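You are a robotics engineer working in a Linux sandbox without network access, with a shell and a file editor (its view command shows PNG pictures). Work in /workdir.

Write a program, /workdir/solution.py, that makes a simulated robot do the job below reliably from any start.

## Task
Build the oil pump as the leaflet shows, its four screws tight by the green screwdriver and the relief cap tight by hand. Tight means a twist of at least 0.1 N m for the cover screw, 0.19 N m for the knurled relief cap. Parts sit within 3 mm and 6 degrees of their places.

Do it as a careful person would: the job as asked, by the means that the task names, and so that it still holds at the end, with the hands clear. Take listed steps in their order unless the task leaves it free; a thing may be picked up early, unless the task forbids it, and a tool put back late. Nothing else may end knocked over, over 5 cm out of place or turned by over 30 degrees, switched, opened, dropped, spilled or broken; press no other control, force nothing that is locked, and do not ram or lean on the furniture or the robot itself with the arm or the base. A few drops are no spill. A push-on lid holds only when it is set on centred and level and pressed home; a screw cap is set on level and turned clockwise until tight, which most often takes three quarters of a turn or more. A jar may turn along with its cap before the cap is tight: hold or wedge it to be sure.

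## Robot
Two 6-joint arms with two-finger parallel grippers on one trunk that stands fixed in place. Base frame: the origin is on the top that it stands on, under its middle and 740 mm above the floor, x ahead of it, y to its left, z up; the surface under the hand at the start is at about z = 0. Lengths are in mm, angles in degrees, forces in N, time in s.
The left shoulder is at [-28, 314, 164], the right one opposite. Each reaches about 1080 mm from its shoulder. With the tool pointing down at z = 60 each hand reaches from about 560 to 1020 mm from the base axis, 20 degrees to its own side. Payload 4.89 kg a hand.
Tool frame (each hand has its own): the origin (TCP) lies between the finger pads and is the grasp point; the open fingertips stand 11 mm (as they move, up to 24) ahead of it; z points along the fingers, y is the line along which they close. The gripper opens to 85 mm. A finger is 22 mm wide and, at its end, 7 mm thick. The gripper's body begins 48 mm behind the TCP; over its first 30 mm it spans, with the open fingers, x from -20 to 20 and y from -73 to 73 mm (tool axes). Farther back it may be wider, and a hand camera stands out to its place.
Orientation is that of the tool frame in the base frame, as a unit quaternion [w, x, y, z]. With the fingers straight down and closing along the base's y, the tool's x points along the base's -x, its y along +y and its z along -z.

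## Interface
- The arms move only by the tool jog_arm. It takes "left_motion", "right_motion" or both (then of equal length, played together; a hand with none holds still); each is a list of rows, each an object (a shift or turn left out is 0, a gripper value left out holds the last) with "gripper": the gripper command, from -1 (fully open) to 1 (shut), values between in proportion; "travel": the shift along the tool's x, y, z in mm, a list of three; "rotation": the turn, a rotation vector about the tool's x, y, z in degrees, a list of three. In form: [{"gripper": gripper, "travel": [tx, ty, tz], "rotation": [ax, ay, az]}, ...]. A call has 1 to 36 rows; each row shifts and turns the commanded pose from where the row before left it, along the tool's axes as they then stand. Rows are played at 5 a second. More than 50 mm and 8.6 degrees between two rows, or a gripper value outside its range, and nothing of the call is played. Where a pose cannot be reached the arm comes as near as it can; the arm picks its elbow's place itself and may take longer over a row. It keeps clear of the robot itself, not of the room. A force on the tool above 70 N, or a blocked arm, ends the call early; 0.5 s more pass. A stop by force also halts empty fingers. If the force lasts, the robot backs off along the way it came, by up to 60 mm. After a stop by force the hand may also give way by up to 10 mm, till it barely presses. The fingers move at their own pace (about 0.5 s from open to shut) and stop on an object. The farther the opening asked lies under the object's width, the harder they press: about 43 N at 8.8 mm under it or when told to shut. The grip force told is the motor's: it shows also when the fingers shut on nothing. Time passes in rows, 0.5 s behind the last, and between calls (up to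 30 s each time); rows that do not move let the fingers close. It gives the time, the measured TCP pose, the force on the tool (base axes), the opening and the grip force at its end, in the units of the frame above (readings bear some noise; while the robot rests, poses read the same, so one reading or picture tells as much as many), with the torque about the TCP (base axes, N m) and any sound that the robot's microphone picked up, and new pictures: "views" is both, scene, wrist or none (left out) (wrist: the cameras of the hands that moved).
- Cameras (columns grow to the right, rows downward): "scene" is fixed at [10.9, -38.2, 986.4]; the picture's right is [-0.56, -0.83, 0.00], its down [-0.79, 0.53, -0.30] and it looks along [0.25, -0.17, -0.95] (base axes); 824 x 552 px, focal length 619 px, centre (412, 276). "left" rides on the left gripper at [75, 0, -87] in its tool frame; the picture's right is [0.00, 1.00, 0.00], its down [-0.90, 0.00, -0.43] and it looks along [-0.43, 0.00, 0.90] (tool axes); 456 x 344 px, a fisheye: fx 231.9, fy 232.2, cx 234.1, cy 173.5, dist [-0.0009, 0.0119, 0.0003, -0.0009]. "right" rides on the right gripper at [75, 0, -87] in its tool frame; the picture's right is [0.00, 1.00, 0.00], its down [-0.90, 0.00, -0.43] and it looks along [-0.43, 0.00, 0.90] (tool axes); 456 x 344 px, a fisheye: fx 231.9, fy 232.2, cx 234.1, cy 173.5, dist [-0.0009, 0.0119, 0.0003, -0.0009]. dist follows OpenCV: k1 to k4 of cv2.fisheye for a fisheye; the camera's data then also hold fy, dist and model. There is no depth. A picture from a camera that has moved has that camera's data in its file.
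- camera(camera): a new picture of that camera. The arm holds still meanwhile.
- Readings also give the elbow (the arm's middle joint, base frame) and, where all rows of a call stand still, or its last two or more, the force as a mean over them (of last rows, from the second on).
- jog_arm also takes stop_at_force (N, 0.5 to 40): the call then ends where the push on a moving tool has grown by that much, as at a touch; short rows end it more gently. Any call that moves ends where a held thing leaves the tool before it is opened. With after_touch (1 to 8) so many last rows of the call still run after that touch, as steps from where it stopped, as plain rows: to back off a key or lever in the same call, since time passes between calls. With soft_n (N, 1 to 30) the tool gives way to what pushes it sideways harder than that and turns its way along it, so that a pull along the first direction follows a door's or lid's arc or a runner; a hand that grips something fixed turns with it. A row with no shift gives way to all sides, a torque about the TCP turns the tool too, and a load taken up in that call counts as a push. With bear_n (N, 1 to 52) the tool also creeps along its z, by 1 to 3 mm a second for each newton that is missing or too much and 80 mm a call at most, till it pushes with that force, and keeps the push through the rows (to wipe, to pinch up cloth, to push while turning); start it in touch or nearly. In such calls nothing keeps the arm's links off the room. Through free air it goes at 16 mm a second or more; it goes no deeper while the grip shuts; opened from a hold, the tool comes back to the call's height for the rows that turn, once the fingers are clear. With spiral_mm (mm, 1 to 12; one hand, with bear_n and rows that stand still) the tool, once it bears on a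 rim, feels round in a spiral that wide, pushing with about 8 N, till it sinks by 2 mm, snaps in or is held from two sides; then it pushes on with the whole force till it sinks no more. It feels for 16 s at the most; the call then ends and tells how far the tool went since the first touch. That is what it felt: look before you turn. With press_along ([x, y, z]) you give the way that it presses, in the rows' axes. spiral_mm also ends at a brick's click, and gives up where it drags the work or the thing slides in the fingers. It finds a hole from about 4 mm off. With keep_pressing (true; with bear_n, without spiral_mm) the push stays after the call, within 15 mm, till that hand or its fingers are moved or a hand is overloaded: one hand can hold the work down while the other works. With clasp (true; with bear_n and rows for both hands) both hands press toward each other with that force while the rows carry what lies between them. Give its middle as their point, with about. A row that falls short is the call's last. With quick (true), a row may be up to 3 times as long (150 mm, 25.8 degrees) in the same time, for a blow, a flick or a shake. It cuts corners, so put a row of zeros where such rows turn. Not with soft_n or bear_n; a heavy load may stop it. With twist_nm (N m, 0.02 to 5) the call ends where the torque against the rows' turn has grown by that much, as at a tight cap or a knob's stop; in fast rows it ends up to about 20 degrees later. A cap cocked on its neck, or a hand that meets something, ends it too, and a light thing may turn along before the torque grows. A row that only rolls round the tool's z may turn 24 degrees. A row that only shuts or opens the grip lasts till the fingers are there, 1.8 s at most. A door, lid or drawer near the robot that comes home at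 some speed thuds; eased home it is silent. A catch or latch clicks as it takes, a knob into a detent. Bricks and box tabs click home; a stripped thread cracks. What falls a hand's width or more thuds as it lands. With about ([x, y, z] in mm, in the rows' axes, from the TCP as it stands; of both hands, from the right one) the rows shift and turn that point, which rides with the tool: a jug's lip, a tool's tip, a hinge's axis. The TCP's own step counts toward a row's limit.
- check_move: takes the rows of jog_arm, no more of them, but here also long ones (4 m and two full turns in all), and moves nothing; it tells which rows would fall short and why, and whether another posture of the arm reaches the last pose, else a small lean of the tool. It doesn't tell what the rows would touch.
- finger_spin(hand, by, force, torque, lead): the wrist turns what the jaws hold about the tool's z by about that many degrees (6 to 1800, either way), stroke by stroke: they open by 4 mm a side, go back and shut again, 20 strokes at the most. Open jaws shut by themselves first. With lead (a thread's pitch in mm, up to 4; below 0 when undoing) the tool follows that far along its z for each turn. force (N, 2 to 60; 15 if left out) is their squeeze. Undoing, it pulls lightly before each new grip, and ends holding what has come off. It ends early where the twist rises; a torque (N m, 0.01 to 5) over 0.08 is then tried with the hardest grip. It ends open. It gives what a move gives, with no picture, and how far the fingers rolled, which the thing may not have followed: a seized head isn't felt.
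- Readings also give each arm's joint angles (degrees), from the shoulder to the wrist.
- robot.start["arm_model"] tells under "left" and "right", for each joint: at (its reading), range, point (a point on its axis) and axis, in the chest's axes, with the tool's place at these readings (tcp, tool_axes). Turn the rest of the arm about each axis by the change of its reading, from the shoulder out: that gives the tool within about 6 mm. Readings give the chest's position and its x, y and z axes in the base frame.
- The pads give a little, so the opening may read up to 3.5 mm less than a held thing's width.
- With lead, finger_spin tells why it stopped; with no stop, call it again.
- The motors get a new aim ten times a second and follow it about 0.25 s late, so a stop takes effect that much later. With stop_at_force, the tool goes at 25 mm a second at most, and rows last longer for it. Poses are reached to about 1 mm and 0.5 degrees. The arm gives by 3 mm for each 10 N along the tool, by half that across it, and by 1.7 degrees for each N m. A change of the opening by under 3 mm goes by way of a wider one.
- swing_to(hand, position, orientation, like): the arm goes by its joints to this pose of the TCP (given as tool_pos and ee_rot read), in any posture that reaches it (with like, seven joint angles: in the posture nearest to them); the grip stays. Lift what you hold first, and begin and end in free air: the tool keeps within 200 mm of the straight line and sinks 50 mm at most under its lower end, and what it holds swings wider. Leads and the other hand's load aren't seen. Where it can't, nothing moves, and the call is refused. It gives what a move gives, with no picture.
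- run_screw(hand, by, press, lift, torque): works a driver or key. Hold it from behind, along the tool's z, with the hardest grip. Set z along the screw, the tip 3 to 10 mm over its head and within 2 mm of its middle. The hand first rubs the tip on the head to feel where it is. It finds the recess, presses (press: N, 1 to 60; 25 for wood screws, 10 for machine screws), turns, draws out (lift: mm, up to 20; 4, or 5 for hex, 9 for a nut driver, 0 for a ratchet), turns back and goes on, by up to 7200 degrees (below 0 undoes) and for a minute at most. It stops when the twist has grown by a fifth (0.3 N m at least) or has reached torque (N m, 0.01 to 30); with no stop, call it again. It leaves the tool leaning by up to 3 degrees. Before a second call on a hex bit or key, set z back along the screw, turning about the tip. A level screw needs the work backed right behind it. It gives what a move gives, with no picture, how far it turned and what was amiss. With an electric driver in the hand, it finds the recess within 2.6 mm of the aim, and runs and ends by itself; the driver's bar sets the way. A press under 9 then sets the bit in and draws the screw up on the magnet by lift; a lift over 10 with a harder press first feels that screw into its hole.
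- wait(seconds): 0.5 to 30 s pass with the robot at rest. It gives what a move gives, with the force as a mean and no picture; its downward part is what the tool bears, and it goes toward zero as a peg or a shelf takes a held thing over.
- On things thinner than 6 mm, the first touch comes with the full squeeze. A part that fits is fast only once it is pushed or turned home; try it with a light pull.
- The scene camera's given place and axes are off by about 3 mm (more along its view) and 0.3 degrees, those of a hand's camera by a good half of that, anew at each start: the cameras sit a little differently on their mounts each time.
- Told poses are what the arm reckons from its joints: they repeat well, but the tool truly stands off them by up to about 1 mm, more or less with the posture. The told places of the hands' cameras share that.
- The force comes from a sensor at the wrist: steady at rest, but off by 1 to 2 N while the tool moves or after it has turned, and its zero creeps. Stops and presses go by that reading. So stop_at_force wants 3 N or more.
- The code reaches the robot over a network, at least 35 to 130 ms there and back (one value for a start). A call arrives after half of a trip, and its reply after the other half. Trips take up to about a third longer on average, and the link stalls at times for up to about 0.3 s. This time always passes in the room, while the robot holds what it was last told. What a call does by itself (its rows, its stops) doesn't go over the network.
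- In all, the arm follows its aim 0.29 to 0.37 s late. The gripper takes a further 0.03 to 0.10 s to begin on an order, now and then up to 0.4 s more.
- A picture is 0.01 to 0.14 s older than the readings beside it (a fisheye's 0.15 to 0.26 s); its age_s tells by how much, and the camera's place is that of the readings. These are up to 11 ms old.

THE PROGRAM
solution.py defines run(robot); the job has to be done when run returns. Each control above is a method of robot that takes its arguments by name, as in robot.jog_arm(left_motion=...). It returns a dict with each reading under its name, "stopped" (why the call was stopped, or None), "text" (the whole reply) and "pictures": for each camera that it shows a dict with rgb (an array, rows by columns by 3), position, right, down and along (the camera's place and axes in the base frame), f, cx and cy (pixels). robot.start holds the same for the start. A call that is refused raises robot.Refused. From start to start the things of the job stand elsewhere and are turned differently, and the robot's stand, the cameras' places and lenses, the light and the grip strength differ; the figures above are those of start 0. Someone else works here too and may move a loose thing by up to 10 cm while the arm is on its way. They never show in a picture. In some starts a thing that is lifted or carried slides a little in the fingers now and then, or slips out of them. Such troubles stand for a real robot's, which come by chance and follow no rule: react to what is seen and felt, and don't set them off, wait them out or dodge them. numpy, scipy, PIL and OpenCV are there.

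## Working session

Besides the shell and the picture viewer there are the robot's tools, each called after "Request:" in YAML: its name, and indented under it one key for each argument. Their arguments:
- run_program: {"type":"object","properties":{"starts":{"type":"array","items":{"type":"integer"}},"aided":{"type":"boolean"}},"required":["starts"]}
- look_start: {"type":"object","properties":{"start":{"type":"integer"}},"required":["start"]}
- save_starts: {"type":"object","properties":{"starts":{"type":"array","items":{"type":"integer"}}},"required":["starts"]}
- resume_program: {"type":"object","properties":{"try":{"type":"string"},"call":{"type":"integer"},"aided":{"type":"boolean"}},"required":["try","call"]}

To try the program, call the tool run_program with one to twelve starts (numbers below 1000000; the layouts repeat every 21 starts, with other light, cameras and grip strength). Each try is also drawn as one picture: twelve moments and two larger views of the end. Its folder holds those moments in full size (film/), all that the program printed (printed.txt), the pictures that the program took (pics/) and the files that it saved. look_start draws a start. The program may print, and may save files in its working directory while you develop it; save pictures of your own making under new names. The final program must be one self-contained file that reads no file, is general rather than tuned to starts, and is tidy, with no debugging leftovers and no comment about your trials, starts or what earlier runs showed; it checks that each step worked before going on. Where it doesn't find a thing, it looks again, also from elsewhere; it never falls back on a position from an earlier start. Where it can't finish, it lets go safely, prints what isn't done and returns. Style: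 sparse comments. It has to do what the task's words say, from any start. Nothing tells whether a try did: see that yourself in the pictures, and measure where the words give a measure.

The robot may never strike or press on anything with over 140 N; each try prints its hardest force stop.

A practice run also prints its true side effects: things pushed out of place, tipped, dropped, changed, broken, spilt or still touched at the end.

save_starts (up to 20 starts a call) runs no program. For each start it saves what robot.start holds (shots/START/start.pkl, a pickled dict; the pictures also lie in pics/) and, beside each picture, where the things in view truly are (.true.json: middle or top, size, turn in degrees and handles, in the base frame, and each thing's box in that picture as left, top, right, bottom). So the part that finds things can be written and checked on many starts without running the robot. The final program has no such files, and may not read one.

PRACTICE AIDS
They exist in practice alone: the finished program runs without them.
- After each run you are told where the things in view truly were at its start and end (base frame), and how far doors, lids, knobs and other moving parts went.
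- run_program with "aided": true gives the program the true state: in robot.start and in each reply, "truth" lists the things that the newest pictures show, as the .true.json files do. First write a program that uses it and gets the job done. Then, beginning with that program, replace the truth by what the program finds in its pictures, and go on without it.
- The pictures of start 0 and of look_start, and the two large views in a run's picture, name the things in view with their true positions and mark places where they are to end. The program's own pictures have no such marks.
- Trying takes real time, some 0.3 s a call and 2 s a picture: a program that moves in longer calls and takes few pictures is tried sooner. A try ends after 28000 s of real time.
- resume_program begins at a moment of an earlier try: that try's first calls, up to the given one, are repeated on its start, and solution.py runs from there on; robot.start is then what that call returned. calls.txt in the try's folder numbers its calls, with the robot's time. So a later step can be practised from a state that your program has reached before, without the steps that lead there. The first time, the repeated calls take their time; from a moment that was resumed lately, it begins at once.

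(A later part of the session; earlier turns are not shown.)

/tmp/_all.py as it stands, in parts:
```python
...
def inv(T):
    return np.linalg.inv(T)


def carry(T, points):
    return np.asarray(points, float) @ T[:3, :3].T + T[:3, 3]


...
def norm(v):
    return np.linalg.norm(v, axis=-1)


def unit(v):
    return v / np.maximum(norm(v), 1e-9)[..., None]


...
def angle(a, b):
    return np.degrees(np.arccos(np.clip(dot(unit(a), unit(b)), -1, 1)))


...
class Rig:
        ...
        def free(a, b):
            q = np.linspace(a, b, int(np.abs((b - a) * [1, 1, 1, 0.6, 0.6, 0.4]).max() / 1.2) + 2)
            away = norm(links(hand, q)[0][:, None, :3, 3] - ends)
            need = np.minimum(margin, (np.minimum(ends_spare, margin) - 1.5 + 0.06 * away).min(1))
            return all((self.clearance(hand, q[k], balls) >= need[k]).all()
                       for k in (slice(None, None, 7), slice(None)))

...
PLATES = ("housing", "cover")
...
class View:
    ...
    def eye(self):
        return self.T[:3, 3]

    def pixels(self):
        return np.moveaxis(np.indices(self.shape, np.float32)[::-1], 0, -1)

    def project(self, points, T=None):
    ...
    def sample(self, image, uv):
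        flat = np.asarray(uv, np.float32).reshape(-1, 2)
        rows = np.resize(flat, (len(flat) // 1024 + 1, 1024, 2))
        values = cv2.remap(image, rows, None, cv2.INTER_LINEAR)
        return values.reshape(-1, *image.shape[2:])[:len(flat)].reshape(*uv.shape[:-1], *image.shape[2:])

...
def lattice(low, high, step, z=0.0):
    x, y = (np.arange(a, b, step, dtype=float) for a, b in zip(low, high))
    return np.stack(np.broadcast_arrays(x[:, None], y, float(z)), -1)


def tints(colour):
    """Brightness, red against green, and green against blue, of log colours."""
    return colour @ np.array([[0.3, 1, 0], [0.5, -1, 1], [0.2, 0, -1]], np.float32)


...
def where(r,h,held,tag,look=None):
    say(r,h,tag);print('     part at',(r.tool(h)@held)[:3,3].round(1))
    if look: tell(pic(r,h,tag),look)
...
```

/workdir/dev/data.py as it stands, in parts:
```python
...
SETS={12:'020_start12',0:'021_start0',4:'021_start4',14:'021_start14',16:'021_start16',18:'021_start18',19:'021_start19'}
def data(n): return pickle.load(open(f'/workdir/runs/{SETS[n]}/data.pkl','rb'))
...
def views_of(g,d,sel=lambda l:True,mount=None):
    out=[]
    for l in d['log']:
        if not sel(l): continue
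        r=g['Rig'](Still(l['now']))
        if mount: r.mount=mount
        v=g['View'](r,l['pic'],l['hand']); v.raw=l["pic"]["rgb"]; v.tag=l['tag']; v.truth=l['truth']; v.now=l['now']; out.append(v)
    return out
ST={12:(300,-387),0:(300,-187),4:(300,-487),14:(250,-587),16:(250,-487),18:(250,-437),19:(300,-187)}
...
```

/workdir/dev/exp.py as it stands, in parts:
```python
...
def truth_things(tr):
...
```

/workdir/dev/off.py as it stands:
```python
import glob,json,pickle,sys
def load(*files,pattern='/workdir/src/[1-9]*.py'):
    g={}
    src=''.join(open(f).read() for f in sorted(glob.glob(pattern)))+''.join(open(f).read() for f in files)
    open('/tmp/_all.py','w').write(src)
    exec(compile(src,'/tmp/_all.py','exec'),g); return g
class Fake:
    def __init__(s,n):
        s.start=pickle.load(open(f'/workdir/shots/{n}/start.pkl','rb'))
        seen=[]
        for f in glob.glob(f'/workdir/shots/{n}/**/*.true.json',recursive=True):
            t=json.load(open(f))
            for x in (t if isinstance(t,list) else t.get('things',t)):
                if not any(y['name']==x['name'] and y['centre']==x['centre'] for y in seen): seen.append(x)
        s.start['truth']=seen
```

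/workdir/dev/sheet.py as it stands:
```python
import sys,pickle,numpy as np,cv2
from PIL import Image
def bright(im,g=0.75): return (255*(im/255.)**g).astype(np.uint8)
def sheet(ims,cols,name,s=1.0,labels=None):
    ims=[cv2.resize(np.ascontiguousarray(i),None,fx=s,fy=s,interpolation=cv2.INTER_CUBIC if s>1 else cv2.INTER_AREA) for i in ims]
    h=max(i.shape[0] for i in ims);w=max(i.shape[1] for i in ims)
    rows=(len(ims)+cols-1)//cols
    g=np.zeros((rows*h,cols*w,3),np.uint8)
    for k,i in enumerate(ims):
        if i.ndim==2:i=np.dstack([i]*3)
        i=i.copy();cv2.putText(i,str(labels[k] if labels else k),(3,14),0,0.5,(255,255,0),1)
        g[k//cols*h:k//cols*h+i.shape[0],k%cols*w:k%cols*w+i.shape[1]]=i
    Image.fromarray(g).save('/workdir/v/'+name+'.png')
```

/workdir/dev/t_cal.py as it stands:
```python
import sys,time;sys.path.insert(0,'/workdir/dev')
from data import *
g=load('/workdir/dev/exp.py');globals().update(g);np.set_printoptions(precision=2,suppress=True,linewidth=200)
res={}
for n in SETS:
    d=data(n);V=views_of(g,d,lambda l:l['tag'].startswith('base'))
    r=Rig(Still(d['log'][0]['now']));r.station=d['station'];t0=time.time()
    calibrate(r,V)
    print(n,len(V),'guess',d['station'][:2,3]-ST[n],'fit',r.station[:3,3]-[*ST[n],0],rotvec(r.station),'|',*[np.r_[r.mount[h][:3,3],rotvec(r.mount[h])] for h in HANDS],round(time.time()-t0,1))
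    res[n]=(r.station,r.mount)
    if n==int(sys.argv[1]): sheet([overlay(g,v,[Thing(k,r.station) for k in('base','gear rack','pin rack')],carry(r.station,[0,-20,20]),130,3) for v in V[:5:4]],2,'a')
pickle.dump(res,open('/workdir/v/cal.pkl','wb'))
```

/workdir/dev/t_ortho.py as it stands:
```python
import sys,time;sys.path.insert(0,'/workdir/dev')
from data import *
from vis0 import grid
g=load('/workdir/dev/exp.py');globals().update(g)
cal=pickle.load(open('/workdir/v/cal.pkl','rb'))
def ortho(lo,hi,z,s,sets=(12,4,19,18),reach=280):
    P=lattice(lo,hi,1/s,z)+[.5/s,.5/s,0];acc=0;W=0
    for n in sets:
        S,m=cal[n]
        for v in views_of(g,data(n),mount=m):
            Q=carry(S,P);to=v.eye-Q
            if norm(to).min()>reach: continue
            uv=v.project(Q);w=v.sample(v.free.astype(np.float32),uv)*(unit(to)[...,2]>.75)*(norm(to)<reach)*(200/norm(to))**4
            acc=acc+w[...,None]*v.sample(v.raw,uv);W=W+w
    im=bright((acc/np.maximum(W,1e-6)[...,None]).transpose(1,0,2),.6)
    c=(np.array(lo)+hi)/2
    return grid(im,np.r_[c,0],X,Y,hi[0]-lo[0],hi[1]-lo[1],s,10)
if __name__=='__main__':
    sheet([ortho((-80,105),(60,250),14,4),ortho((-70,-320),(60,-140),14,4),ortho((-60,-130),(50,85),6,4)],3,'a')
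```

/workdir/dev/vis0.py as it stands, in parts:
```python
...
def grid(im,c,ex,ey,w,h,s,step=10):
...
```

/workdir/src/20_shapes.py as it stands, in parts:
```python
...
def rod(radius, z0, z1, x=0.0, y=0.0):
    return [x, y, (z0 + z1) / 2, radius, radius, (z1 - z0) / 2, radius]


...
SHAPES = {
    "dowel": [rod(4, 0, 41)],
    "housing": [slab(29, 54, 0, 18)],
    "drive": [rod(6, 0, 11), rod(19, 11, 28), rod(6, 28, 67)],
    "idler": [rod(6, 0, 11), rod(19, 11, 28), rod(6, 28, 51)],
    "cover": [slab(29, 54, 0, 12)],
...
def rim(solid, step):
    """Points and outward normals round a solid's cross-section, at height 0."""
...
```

View /workdir/v/a.png

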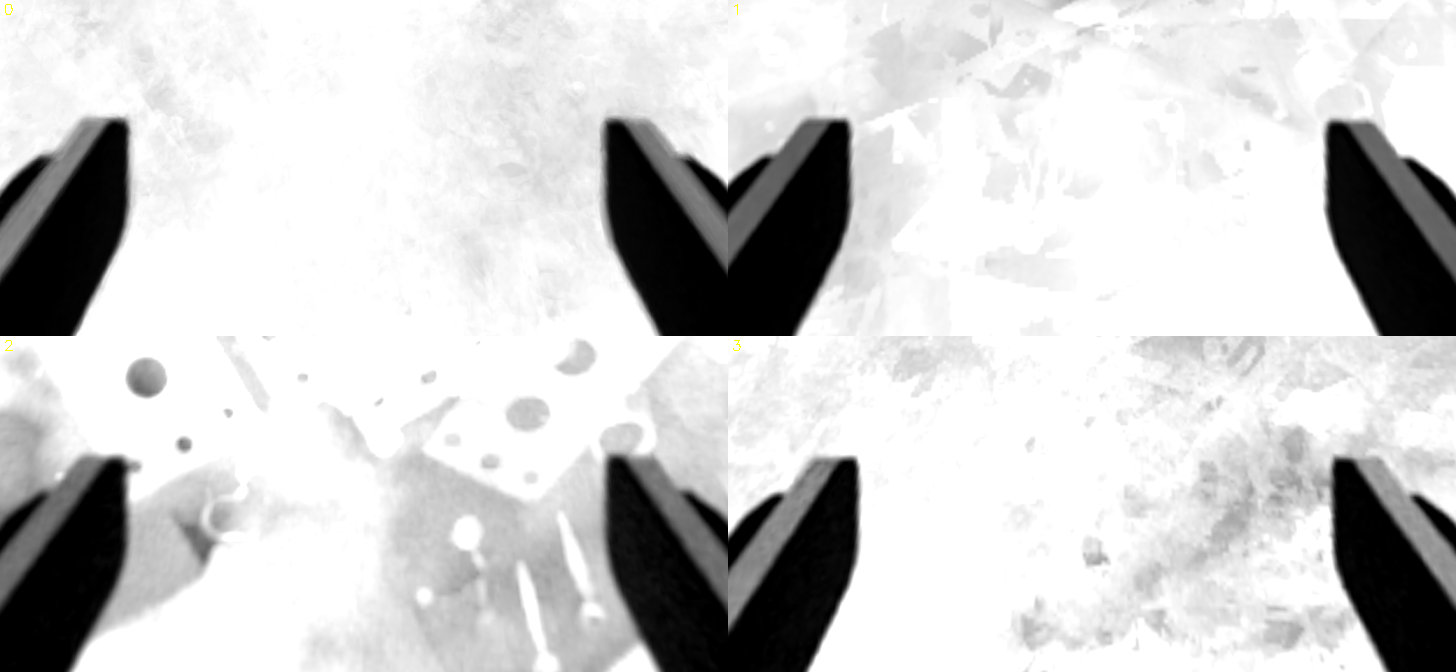

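```bash
cd /workdir; python3 dev/t_cal.py 12 >/dev/null; cat > /tmp/a.py <<'E'
import sys;sys.path.insert(0,'/workdir/dev')
from t_ortho import *
import t_ortho
ims=[]
for n in (0,4,14,19,12,18):
    P=lattice((-330,-430),(300,400),1.25,0);acc=[]
    S,m=cal[n]
    for v in views_of(g,data(n),lambda l:l['tag']=='survey',m):
        Q=carry(S,P);to=v.eye-Q;uv=v.project(Q);w=(v.sample(v.free.astype(np.float32),uv)>.9)*(unit(to)[...,2]>.6)
        acc.append(np.where(w[...,None],v.sample(v.raw,uv),np.nan).astype(np.float16))
    im=bright(np.nan_to_num(np.nanmedian(np.array(acc,np.float32),0)).transpose(1,0,2),.7)
    ims.append(grid(im,np.array([-15,-15,0.]),X,Y,630,830,.8,50))
sheet(ims,3,'a')
E
python3 /tmp/a.py 2>/dev/null
```

```text
(no output)
```

View /workdir/v/a.png

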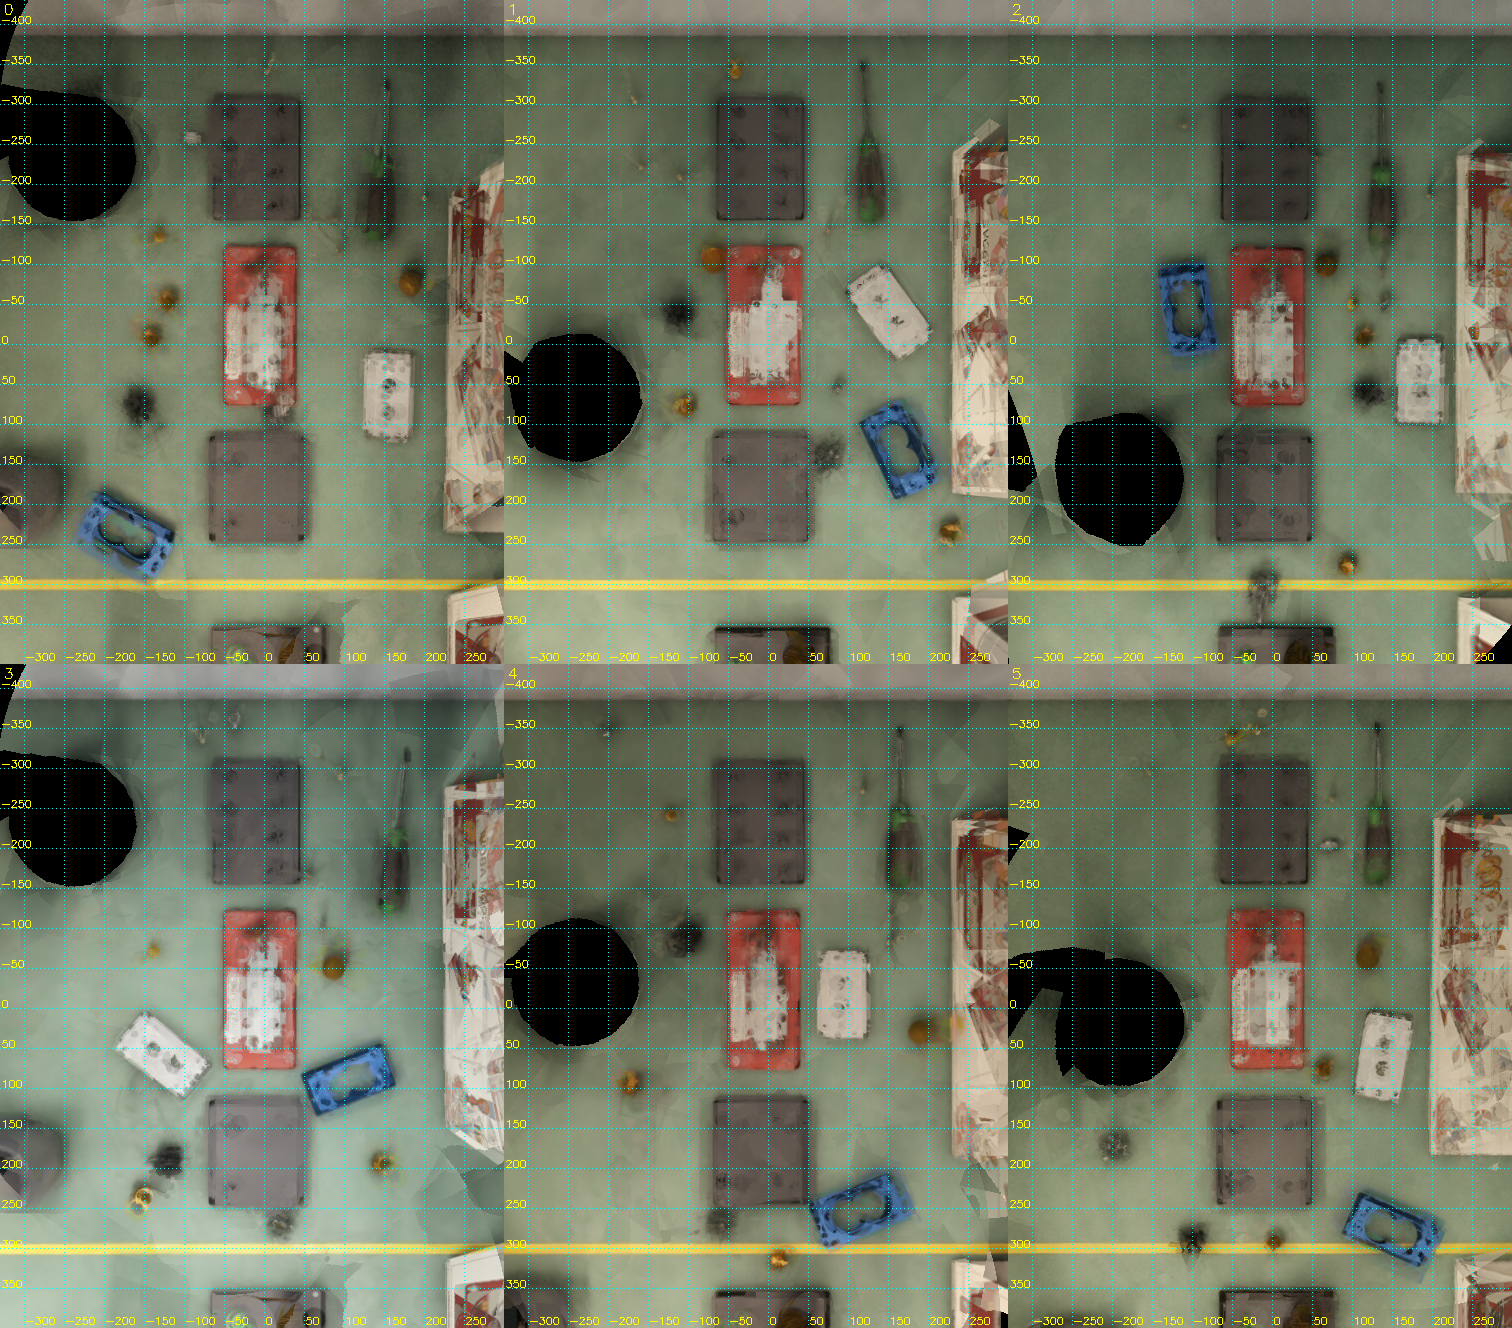

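```bash
cd /workdir; cat > /tmp/a.py <<'E'
import sys;sys.path.insert(0,'/workdir/dev')
from data import *
for n in SETS:
    seen={}
    for l in data(n)['log']:
        for t in l['truth']:
            if 'leaflet' in t['name'] or 'filter' in t['name']: seen[t['name']]=t
    for k,t in seen.items():
        if 'leaflet' in k: print(n,k,np.array(t['centre'])-[*ST[n],0],t['size'],t['yaw'],t['tilt'])
A={**{n:(300,-187) for n in (0,1,3,6,7,9,10,11,13,15,19)},**{n:(300,-487) for n in(2,4,5,17)},8:(300,-587),**ST}
for n in range(20):
    for t in Fake(n).start['truth']:
        if 'pump leaflet' in t['name'] or 'driver' in t['name']: print(n,t['name'],np.array(t['centre'])-[*A[n],0],t['size'],t['yaw'])
E
python3 /tmp/a.py; grep -h -i "leaflet" runs/*/printed.txt | head -5; ls runs/021_start18
```

```text
12 cartridge filter leaflet [324. 525. 133.] [420.0, 193.0, 265.0] -90.0 0
12 oil pump leaflet [324. -25. 133.] [420.0, 193.0, 265.0] -90.0 0
0 oil pump leaflet [324.  25. 133.] [420.0, 193.0, 265.0] -89.0 0
4 cartridge filter leaflet [324. 525. 133.] [420.0, 193.0, 265.0] -90.0 0
4 oil pump leaflet [324. -25. 133.] [420.0, 193.0, 265.0] -90.0 0
14 cartridge filter leaflet [324. 525. 133.] [420.0, 193.0, 265.0] -90.0 0
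14 oil pump leaflet [324. -25. 133.] [420.0, 193.0, 265.0] -90.0 0
16 cartridge filter leaflet [324. 525. 133.] [420.0, 193.0, 265.0] -90.0 0
16 oil pump leaflet [331.  -9. 133.] [420.0, 193.0, 265.0] -89.0 0
18 cartridge filter leaflet [324. 525. 133.] [420.0, 193.0, 265.0] -90.0 0
18 oil pump leaflet [293. -27. 133.] [420.0, 193.0, 265.0] -89.0 0
19 cartridge filter leaflet [324. 525. 133.] [420.0, 193.0, 265.0] -90.0 0
19 oil pump leaflet [321. -66. 133.] [420.0, 193.0, 265.0] -90.0 0
0 oil pump leaflet [324.  25. 133.] [420.0, 193.0, 265.0] -89.0
1 oil pump leaflet [321. -14. 133.] [420.0, 193.0, 265.0] -89.0
3 oil pump leaflet [319.  13. 133.] [420.0, 193.0, 265.0] -91.0
6 green cross screwdriver [  91. -256.   15.] [204.0, 34.0, 31.0] -80.0
7 green cross screwdriver [ 149. -225.   15.] [204.0, 34.0, 31.0] -91.0
9 green cross screwdriver [ 153. -202.   15.] [204.0, 34.0, 31.0] -95.0
10 oil pump leaflet [325. -16. 133.] [420.0, 193.0, 265.0] -90.0
11 green cross screwdriver [  95. -246.   15.] [204.0, 34.0, 31.0] -90.0
13 green cross screwdriver [ 151. -241.   15.] [204.0, 34.0, 31.0] -92.0
15 oil pump leaflet [326. -28. 133.] [420.0, 193.0, 265.0] -90.0
19 green cross screwdriver [ 167. -218.   15.] [204.0, 34.0, 31.0] -84.0
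calls.txt
data.pkl
film
film.png
pics
printed.txt
solution.py
```

```bash
cd /workdir; cat > dev/t_col.py <<'E'
import sys,time;sys.path.insert(0,'/workdir/dev')
from data import *
g=load('/workdir/dev/exp.py');globals().update(g);np.set_printoptions(precision=2,suppress=True,linewidth=200)
cal=pickle.load(open('/workdir/v/cal.pkl','rb'))
def hullmask(v,T,solids,grow=0):
    m=np.zeros(v.shape,np.uint8)
    for s in np.array(solids,float):
        s=s+grow*np.array([0,0,0,1,1,1,1.]);s[6]=max(s[6],0);ring=rim(s,4)[0]
        P=carry(T,np.vstack([ring+(s[2]+k*s[5])*Z for k in(-1,1)]))
        if angle(P.mean(0)-v.eye,v.T[:3,2])>85: continue
        cv2.fillConvexPoly(m,cv2.convexHull(np.round(v.project(P)*16).astype(np.int32)),1,shift=4)
    return m>0
def floor_xy(v,S):
    p=(v.pixels()-v.centre)/v.focal;td=norm(p)+1e-9;th=td/np.polyval([*v.dist[::-1],1],td**2)
    d=np.dstack([p*(np.sin(th)/td)[...,None],np.cos(th)])@v.T[:3,:3].T
    return carry(inv(S),v.eye+d*(v.eye[2]/np.maximum(-d[...,2],1e-3))[...,None])
def relative(v,matlike):
    t=tints(v.colour);m=np.median(t[matlike],0)
    for sig,tol in((40,1.3),(14,1)):
        d=t-m;w=(matlike&(norm(d/[.7,.07,.12])<tol*1.3)).astype(np.float32)
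        blur=lambda im:cv2.resize(cv2.GaussianBlur(cv2.resize(im,None,fx=.25,fy=.25,interpolation=cv2.INTER_AREA),(0,0),sig/4),im.shape[1::-1])
        m=m+blur((d*w[...,None]).astype(np.float32))/(blur(w)[...,None]+.01)
    return (t-m).astype(np.float32)
if __name__=='__main__':
  import collections
  S_=collections.defaultdict(list);ims=[]
  for n in SETS:
    S,m=cal[n]
    for i,v in enumerate(views_of(g,data(n),mount=m)):
        if i%2: continue
        f=floor_xy(v,S);x,y=f[...,0],f[...,1]
        fixed=sum(hullmask(v,S,SHAPES[k],2) for k in('base','gear rack','pin rack'))>0
        area=v.free&(x>-250)&(x<190)&(y>-375)&(y<340)
        mat=area&~fixed&(np.abs(y-300)>9)
        if mat.sum()<2000: continue
        t=relative(v,mat)
        if i==20: ims+=[bright(v.raw),np.clip(128+t[...,[1,0,2]]*[400,80,250],0,255).astype(np.uint8)]
        th=truth_things(v.truth);big=[hullmask(v,q.T,q.solids,3) for q in th];anyp=sum(big)+np.zeros(v.shape)
        add=lambda k,mask,p=1:S_[k].append(np.c_[t[mask&v.free],np.full((mask&v.free).sum(),n)][::p])
        add('mat',mat&(anyp==0),30);add('line',area&~fixed&(np.abs(y-300)<3)&(anyp==0),5)
        add('rack',sum(hullmask(v,S,SHAPES[k],-2) for k in('gear rack','pin rack'))*(anyp==0)>0,10)
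        add('plate',hullmask(v,S,SHAPES['base'][1:2],-2)&~hullmask(v,S,SHAPES['base'][:1]+SHAPES['base'][2:],2)&(anyp==0),5)
        for q,b in zip(th,big):
            if norm(q.middle-v.eye)>300 or q.raw['tilt']>2 or q.kind=='driver' : continue
            add(q.kind,hullmask(v,q.T,q.solids,-1)&(anyp==1),1+4*(q.kind in PLATES))
        for q in th:
            if q.kind=='driver' and norm(q.middle-v.eye)<300:
                add('collar',hullmask(v,q.T,[rod(8,107,122)]));add('handle',hullmask(v,q.T,[rod(10,135,170)]),3)
  S_={k:np.vstack(x) for k,x in S_.items()};pickle.dump(S_,open('/workdir/v/col.pkl','wb'))
  sheet(ims[:12],4,'b',.85)
  out=[];lab=[]
  for k,x in S_.items():
    for a,b,ra,rb in((1,2,(-.8,1.2),(-1,2)),(1,0,(-.8,1.2),(-2.8,1.5))):
        H=np.histogram2d(x[:,b],x[:,a],200,[rb,ra])[0][::-1];H=(255*(H/H.max())**.4).astype(np.uint8);H=np.dstack([H]*3)
        H[:,80,0]=150;H[int(200*rb[1]/(rb[1]-rb[0])),:,0]=150;out.append(H);lab.append(k+(' a-b' if b==2 else ' a-L'))
  sheet(out,8,'a',1,lab)
E
python3 dev/t_col.py
```

```text
(no output)
```

View /workdir/v/a.png

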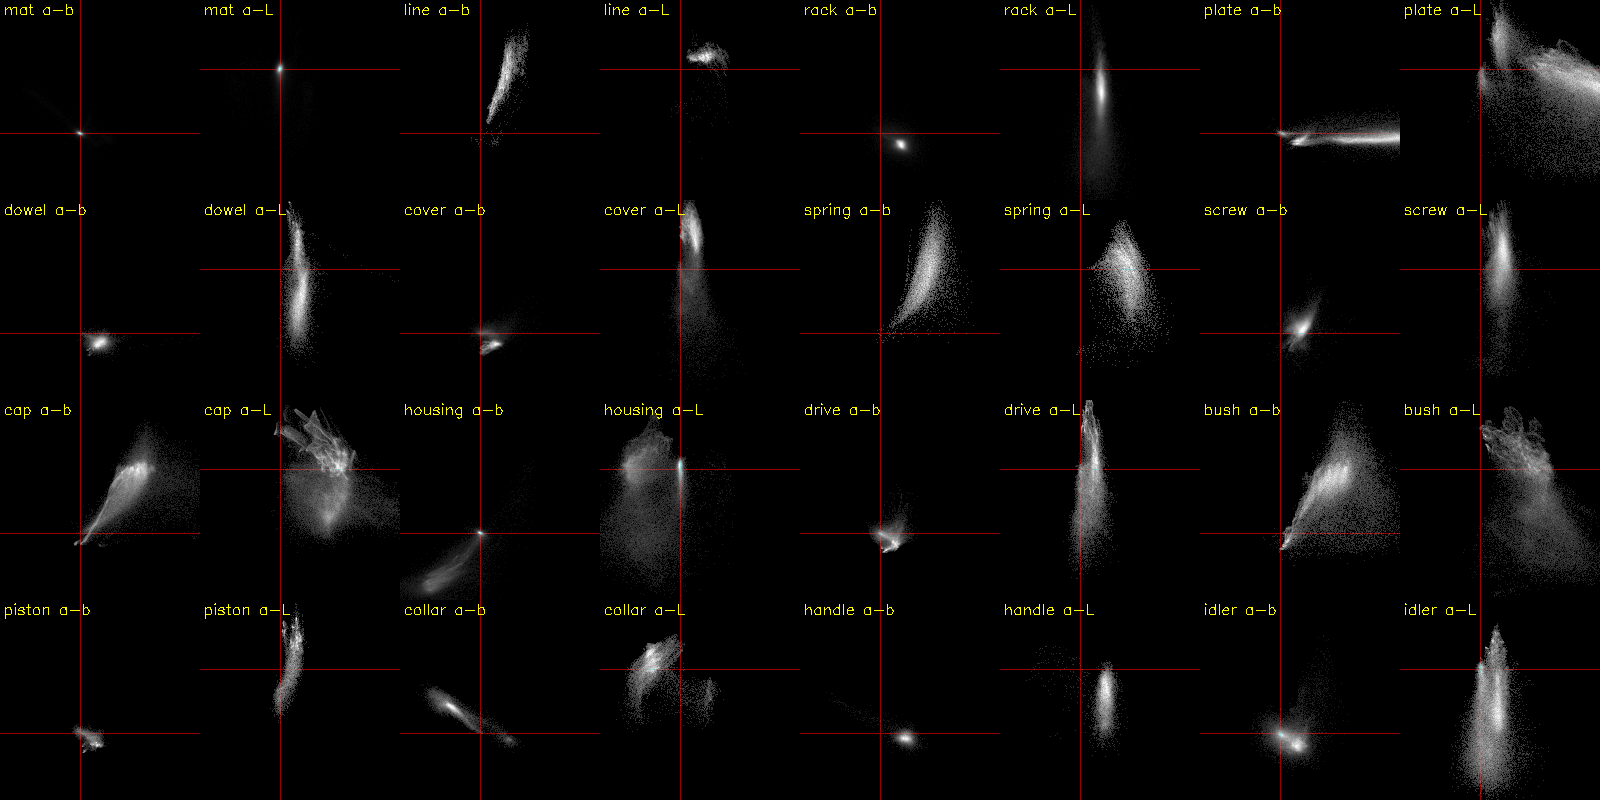

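View /workdir/v/b.png

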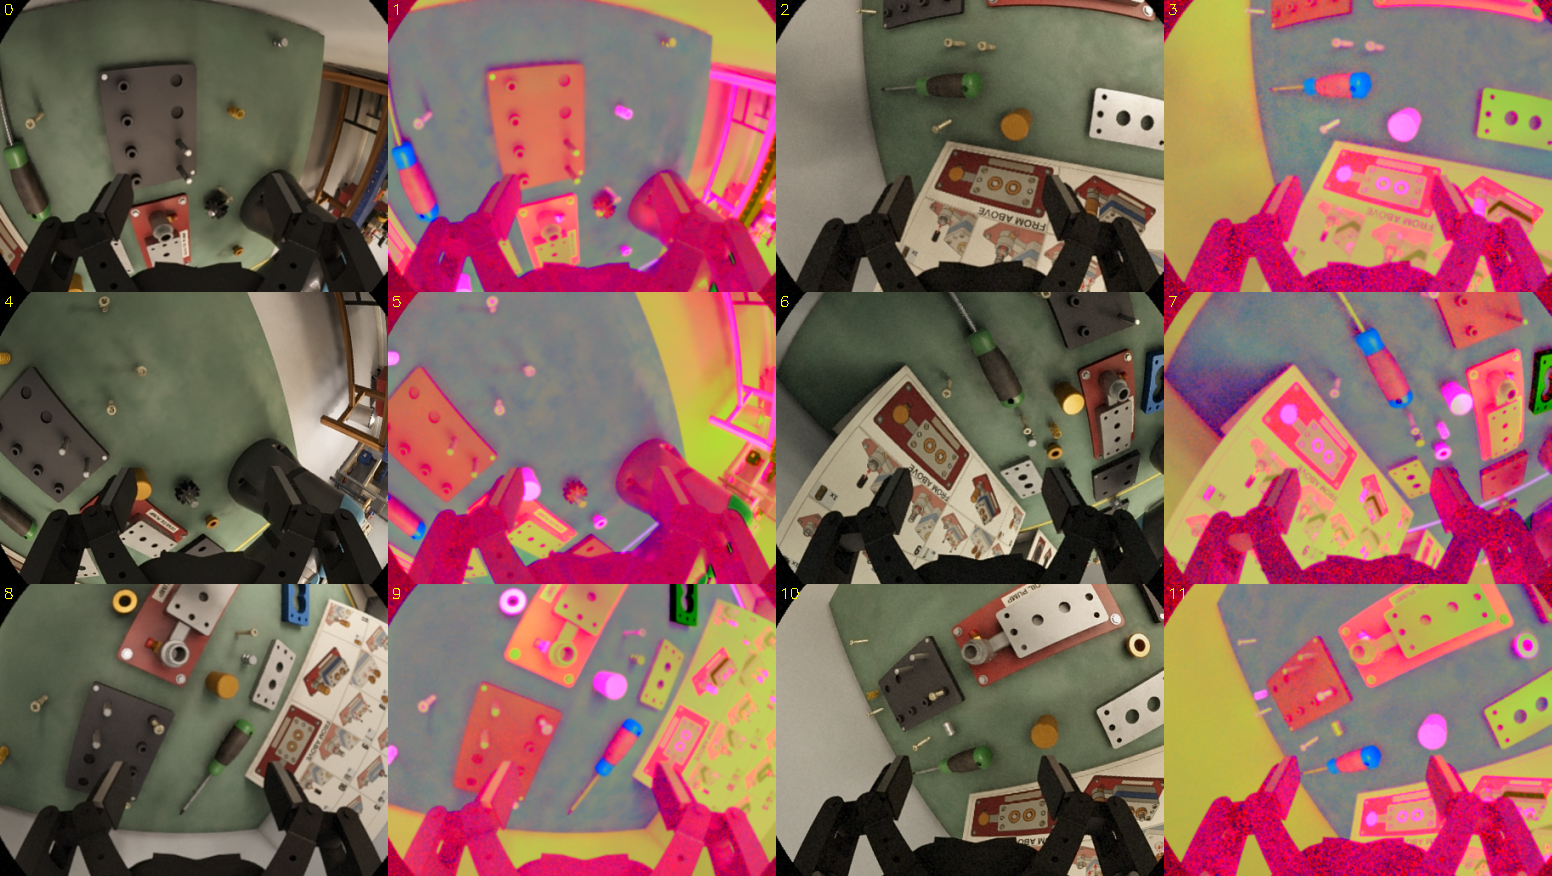

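```bash
cd /workdir; cat > /tmp/a.py <<'E'
import pickle,numpy as np
np.set_printoptions(precision=2,suppress=True,linewidth=200)
S=pickle.load(open('/workdir/v/col.pkl','rb'));rng=np.random.default_rng(0)
def em(x,k):
    x=x[rng.permutation(len(x))[:20000],:3];best=None
    for t in range(3):
        mu=x[rng.choice(len(x),k)];sd=np.tile(x.std(0),(k,1));w=np.ones(k)/k
        for _ in range(40):
            p=w*np.exp(-.5*(((x[:,None]-mu)/sd)**2).sum(-1))/sd.prod(1);tot=p.sum(1,keepdims=True)+.05;r=p/tot
            n=r.sum(0);mu=r.T@x/n[:,None];sd=np.sqrt(r.T@x**2/n[:,None]-mu**2+1e-4);w=n/n.sum()
        ll=np.log(tot).mean()
        if best is None or ll>best[0]: best=(ll,w,mu,sd)
    for a in zip(*best[1:]): print('   ',round(a[0],2),a[1],a[2])
for k,n in dict(mat=3,line=2,rack=2,plate=3,dowel=2,cover=3,drive=3,piston=3,idler=3,screw=2,spring=2,bush=3,cap=3,housing=3,collar=2,handle=1).items():
    print(k,len(S[k]));em(S[k],n)
for k in('cover','screw','rack','spring','bush'):
    print(k,[np.median(S[k][S[k][:,3]==n][:,:3],0) for n in (12,0,4,14,16,18,19)])
E
python3 /tmp/a.py
```

```text
mat 315776
    0.64 [ 0. -0.  0.] [0.05 0.02 0.02]
    0.27 [ 0.04  0.   -0.01] [0.04 0.02 0.02]
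    0.08 [-0.16  0.    0.  ] [0.17 0.03 0.03]
line 12046
    0.27 [0.26 0.16 0.5 ] [0.05 0.04 0.15]
    0.73 [0.29 0.28 0.96] [0.08 0.05 0.19]
rack 216684
    0.12 [-1.32  0.18 -0.14] [0.61 0.08 0.09]
    0.88 [-0.44  0.21 -0.17] [0.26 0.03 0.04]
plate 93725
    0.4 [-0.05  0.74 -0.08] [0.26 0.27 0.04]
    0.48 [-0.44  1.14 -0.06] [0.26 0.15 0.06]
    0.12 [ 0.72  0.21 -0.12] [0.24 0.05 0.04]
dowel 32460
    0.2 [ 0.6   0.17 -0.18] [0.24 0.03 0.03]
    0.8 [-0.58  0.2  -0.13] [0.43 0.05 0.05]
cover 77894
    0.28 [ 0.96  0.08 -0.22] [0.19 0.04 0.04]
    0.56 [ 0.72  0.15 -0.16] [0.23 0.03 0.03]
    0.16 [-0.42  0.1  -0.01] [0.44 0.08 0.06]
drive 40088
    0.52 [-0.59  0.09 -0.03] [0.48 0.08 0.07]
    0.15 [ 1.    0.08 -0.23] [0.32 0.04 0.03]
    0.33 [ 0.23  0.15 -0.15] [0.31 0.03 0.04]
piston 11117
    0.19 [-0.5   0.02  0.01] [0.19 0.04 0.04]
    0.3 [ 0.02  0.12 -0.06] [0.21 0.04 0.04]
    0.51 [ 0.64  0.15 -0.17] [0.21 0.05 0.04]
idler 56528
    0.3 [-0.54  0.07 -0.03] [0.42 0.08 0.06]
    0.42 [-0.67  0.17 -0.17] [0.67 0.04 0.06]
    0.27 [-1.72  0.06 -0.1 ] [0.39 0.11 0.14]
screw 55179
    0.48 [-0.07  0.22  0.13] [0.32 0.06 0.08]
    0.52 [0.51 0.21 0.03] [0.27 0.04 0.06]
spring 16252
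    0.65 [-0.17  0.52  1.08] [0.43 0.07 0.27]
    0.35 [0.15 0.38 0.65] [0.33 0.07 0.2 ]
bush 60974
    0.16 [0.58 0.22 0.28] [0.3  0.11 0.29]
    0.49 [0.13 0.52 0.81] [0.31 0.1  0.14]
    0.36 [-1.04  0.63  0.78] [0.48 0.17 0.39]
cap 117652
    0.34 [-0.73  0.55  0.83] [0.3  0.11 0.21]
    0.25 [0.09 0.3  0.39] [0.67 0.12 0.24]
    0.41 [0.17 0.56 0.9 ] [0.23 0.09 0.1 ]
housing 60411
    0.4 [-0.6  -0.3  -0.54] [0.84 0.16 0.19]
    0.39 [ 0.03 -0.45 -0.75] [0.26 0.07 0.08]
    0.21 [-0.08  0.   -0.01] [0.22 0.02 0.03]
collar 19609
    0.16 [ 0.24 -0.13  0.21] [0.29 0.07 0.08]
    0.84 [ 0.1  -0.31  0.41] [0.25 0.07 0.07]
handle 17522
    1.0 [-0.57  0.26 -0.07] [0.32 0.04 0.05]
cover [array([ 0.74,  0.14, -0.16]), array([ 0.72,  0.14, -0.17]), array([ 0.84,  0.12, -0.18]), array([ 0.86,  0.14, -0.16]), array([ 0.71,  0.12, -0.17]), array([ 0.8 ,  0.12, -0.21]), array([ 0.62,  0.14, -0.14])]
screw [array([0.24, 0.24, 0.1 ]), array([0.18, 0.21, 0.09]), array([0.23, 0.22, 0.07]), array([0.32, 0.24, 0.08]), array([0.2 , 0.21, 0.05]), array([0.32, 0.22, 0.04]), array([0.26, 0.21, 0.07])]
rack [array([-0.43,  0.21, -0.17]), array([-0.47,  0.22, -0.15]), array([-0.45,  0.21, -0.17]), array([-0.54,  0.21, -0.19]), array([-0.51,  0.2 , -0.16]), array([-0.44,  0.21, -0.16]), array([-0.46,  0.2 , -0.15])]
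spring [array([-0.07,  0.48,  0.88]), array([0.06, 0.49, 1.03]), array([0.12, 0.5 , 0.81]), array([-0.13,  0.46,  0.95]), array([0.  , 0.45, 0.96]), array([0.14, 0.51, 0.81]), array([-0.18,  0.41,  0.92])]
bush [array([-0.07,  0.54,  0.84]), array([-0.05,  0.58,  0.77]), array([-0.19,  0.56,  0.76]), array([0.02, 0.51, 0.77]), array([0.02, 0.55, 0.75]), array([0.14, 0.44, 0.67]), array([-0.23,  0.49,  0.77])]
```

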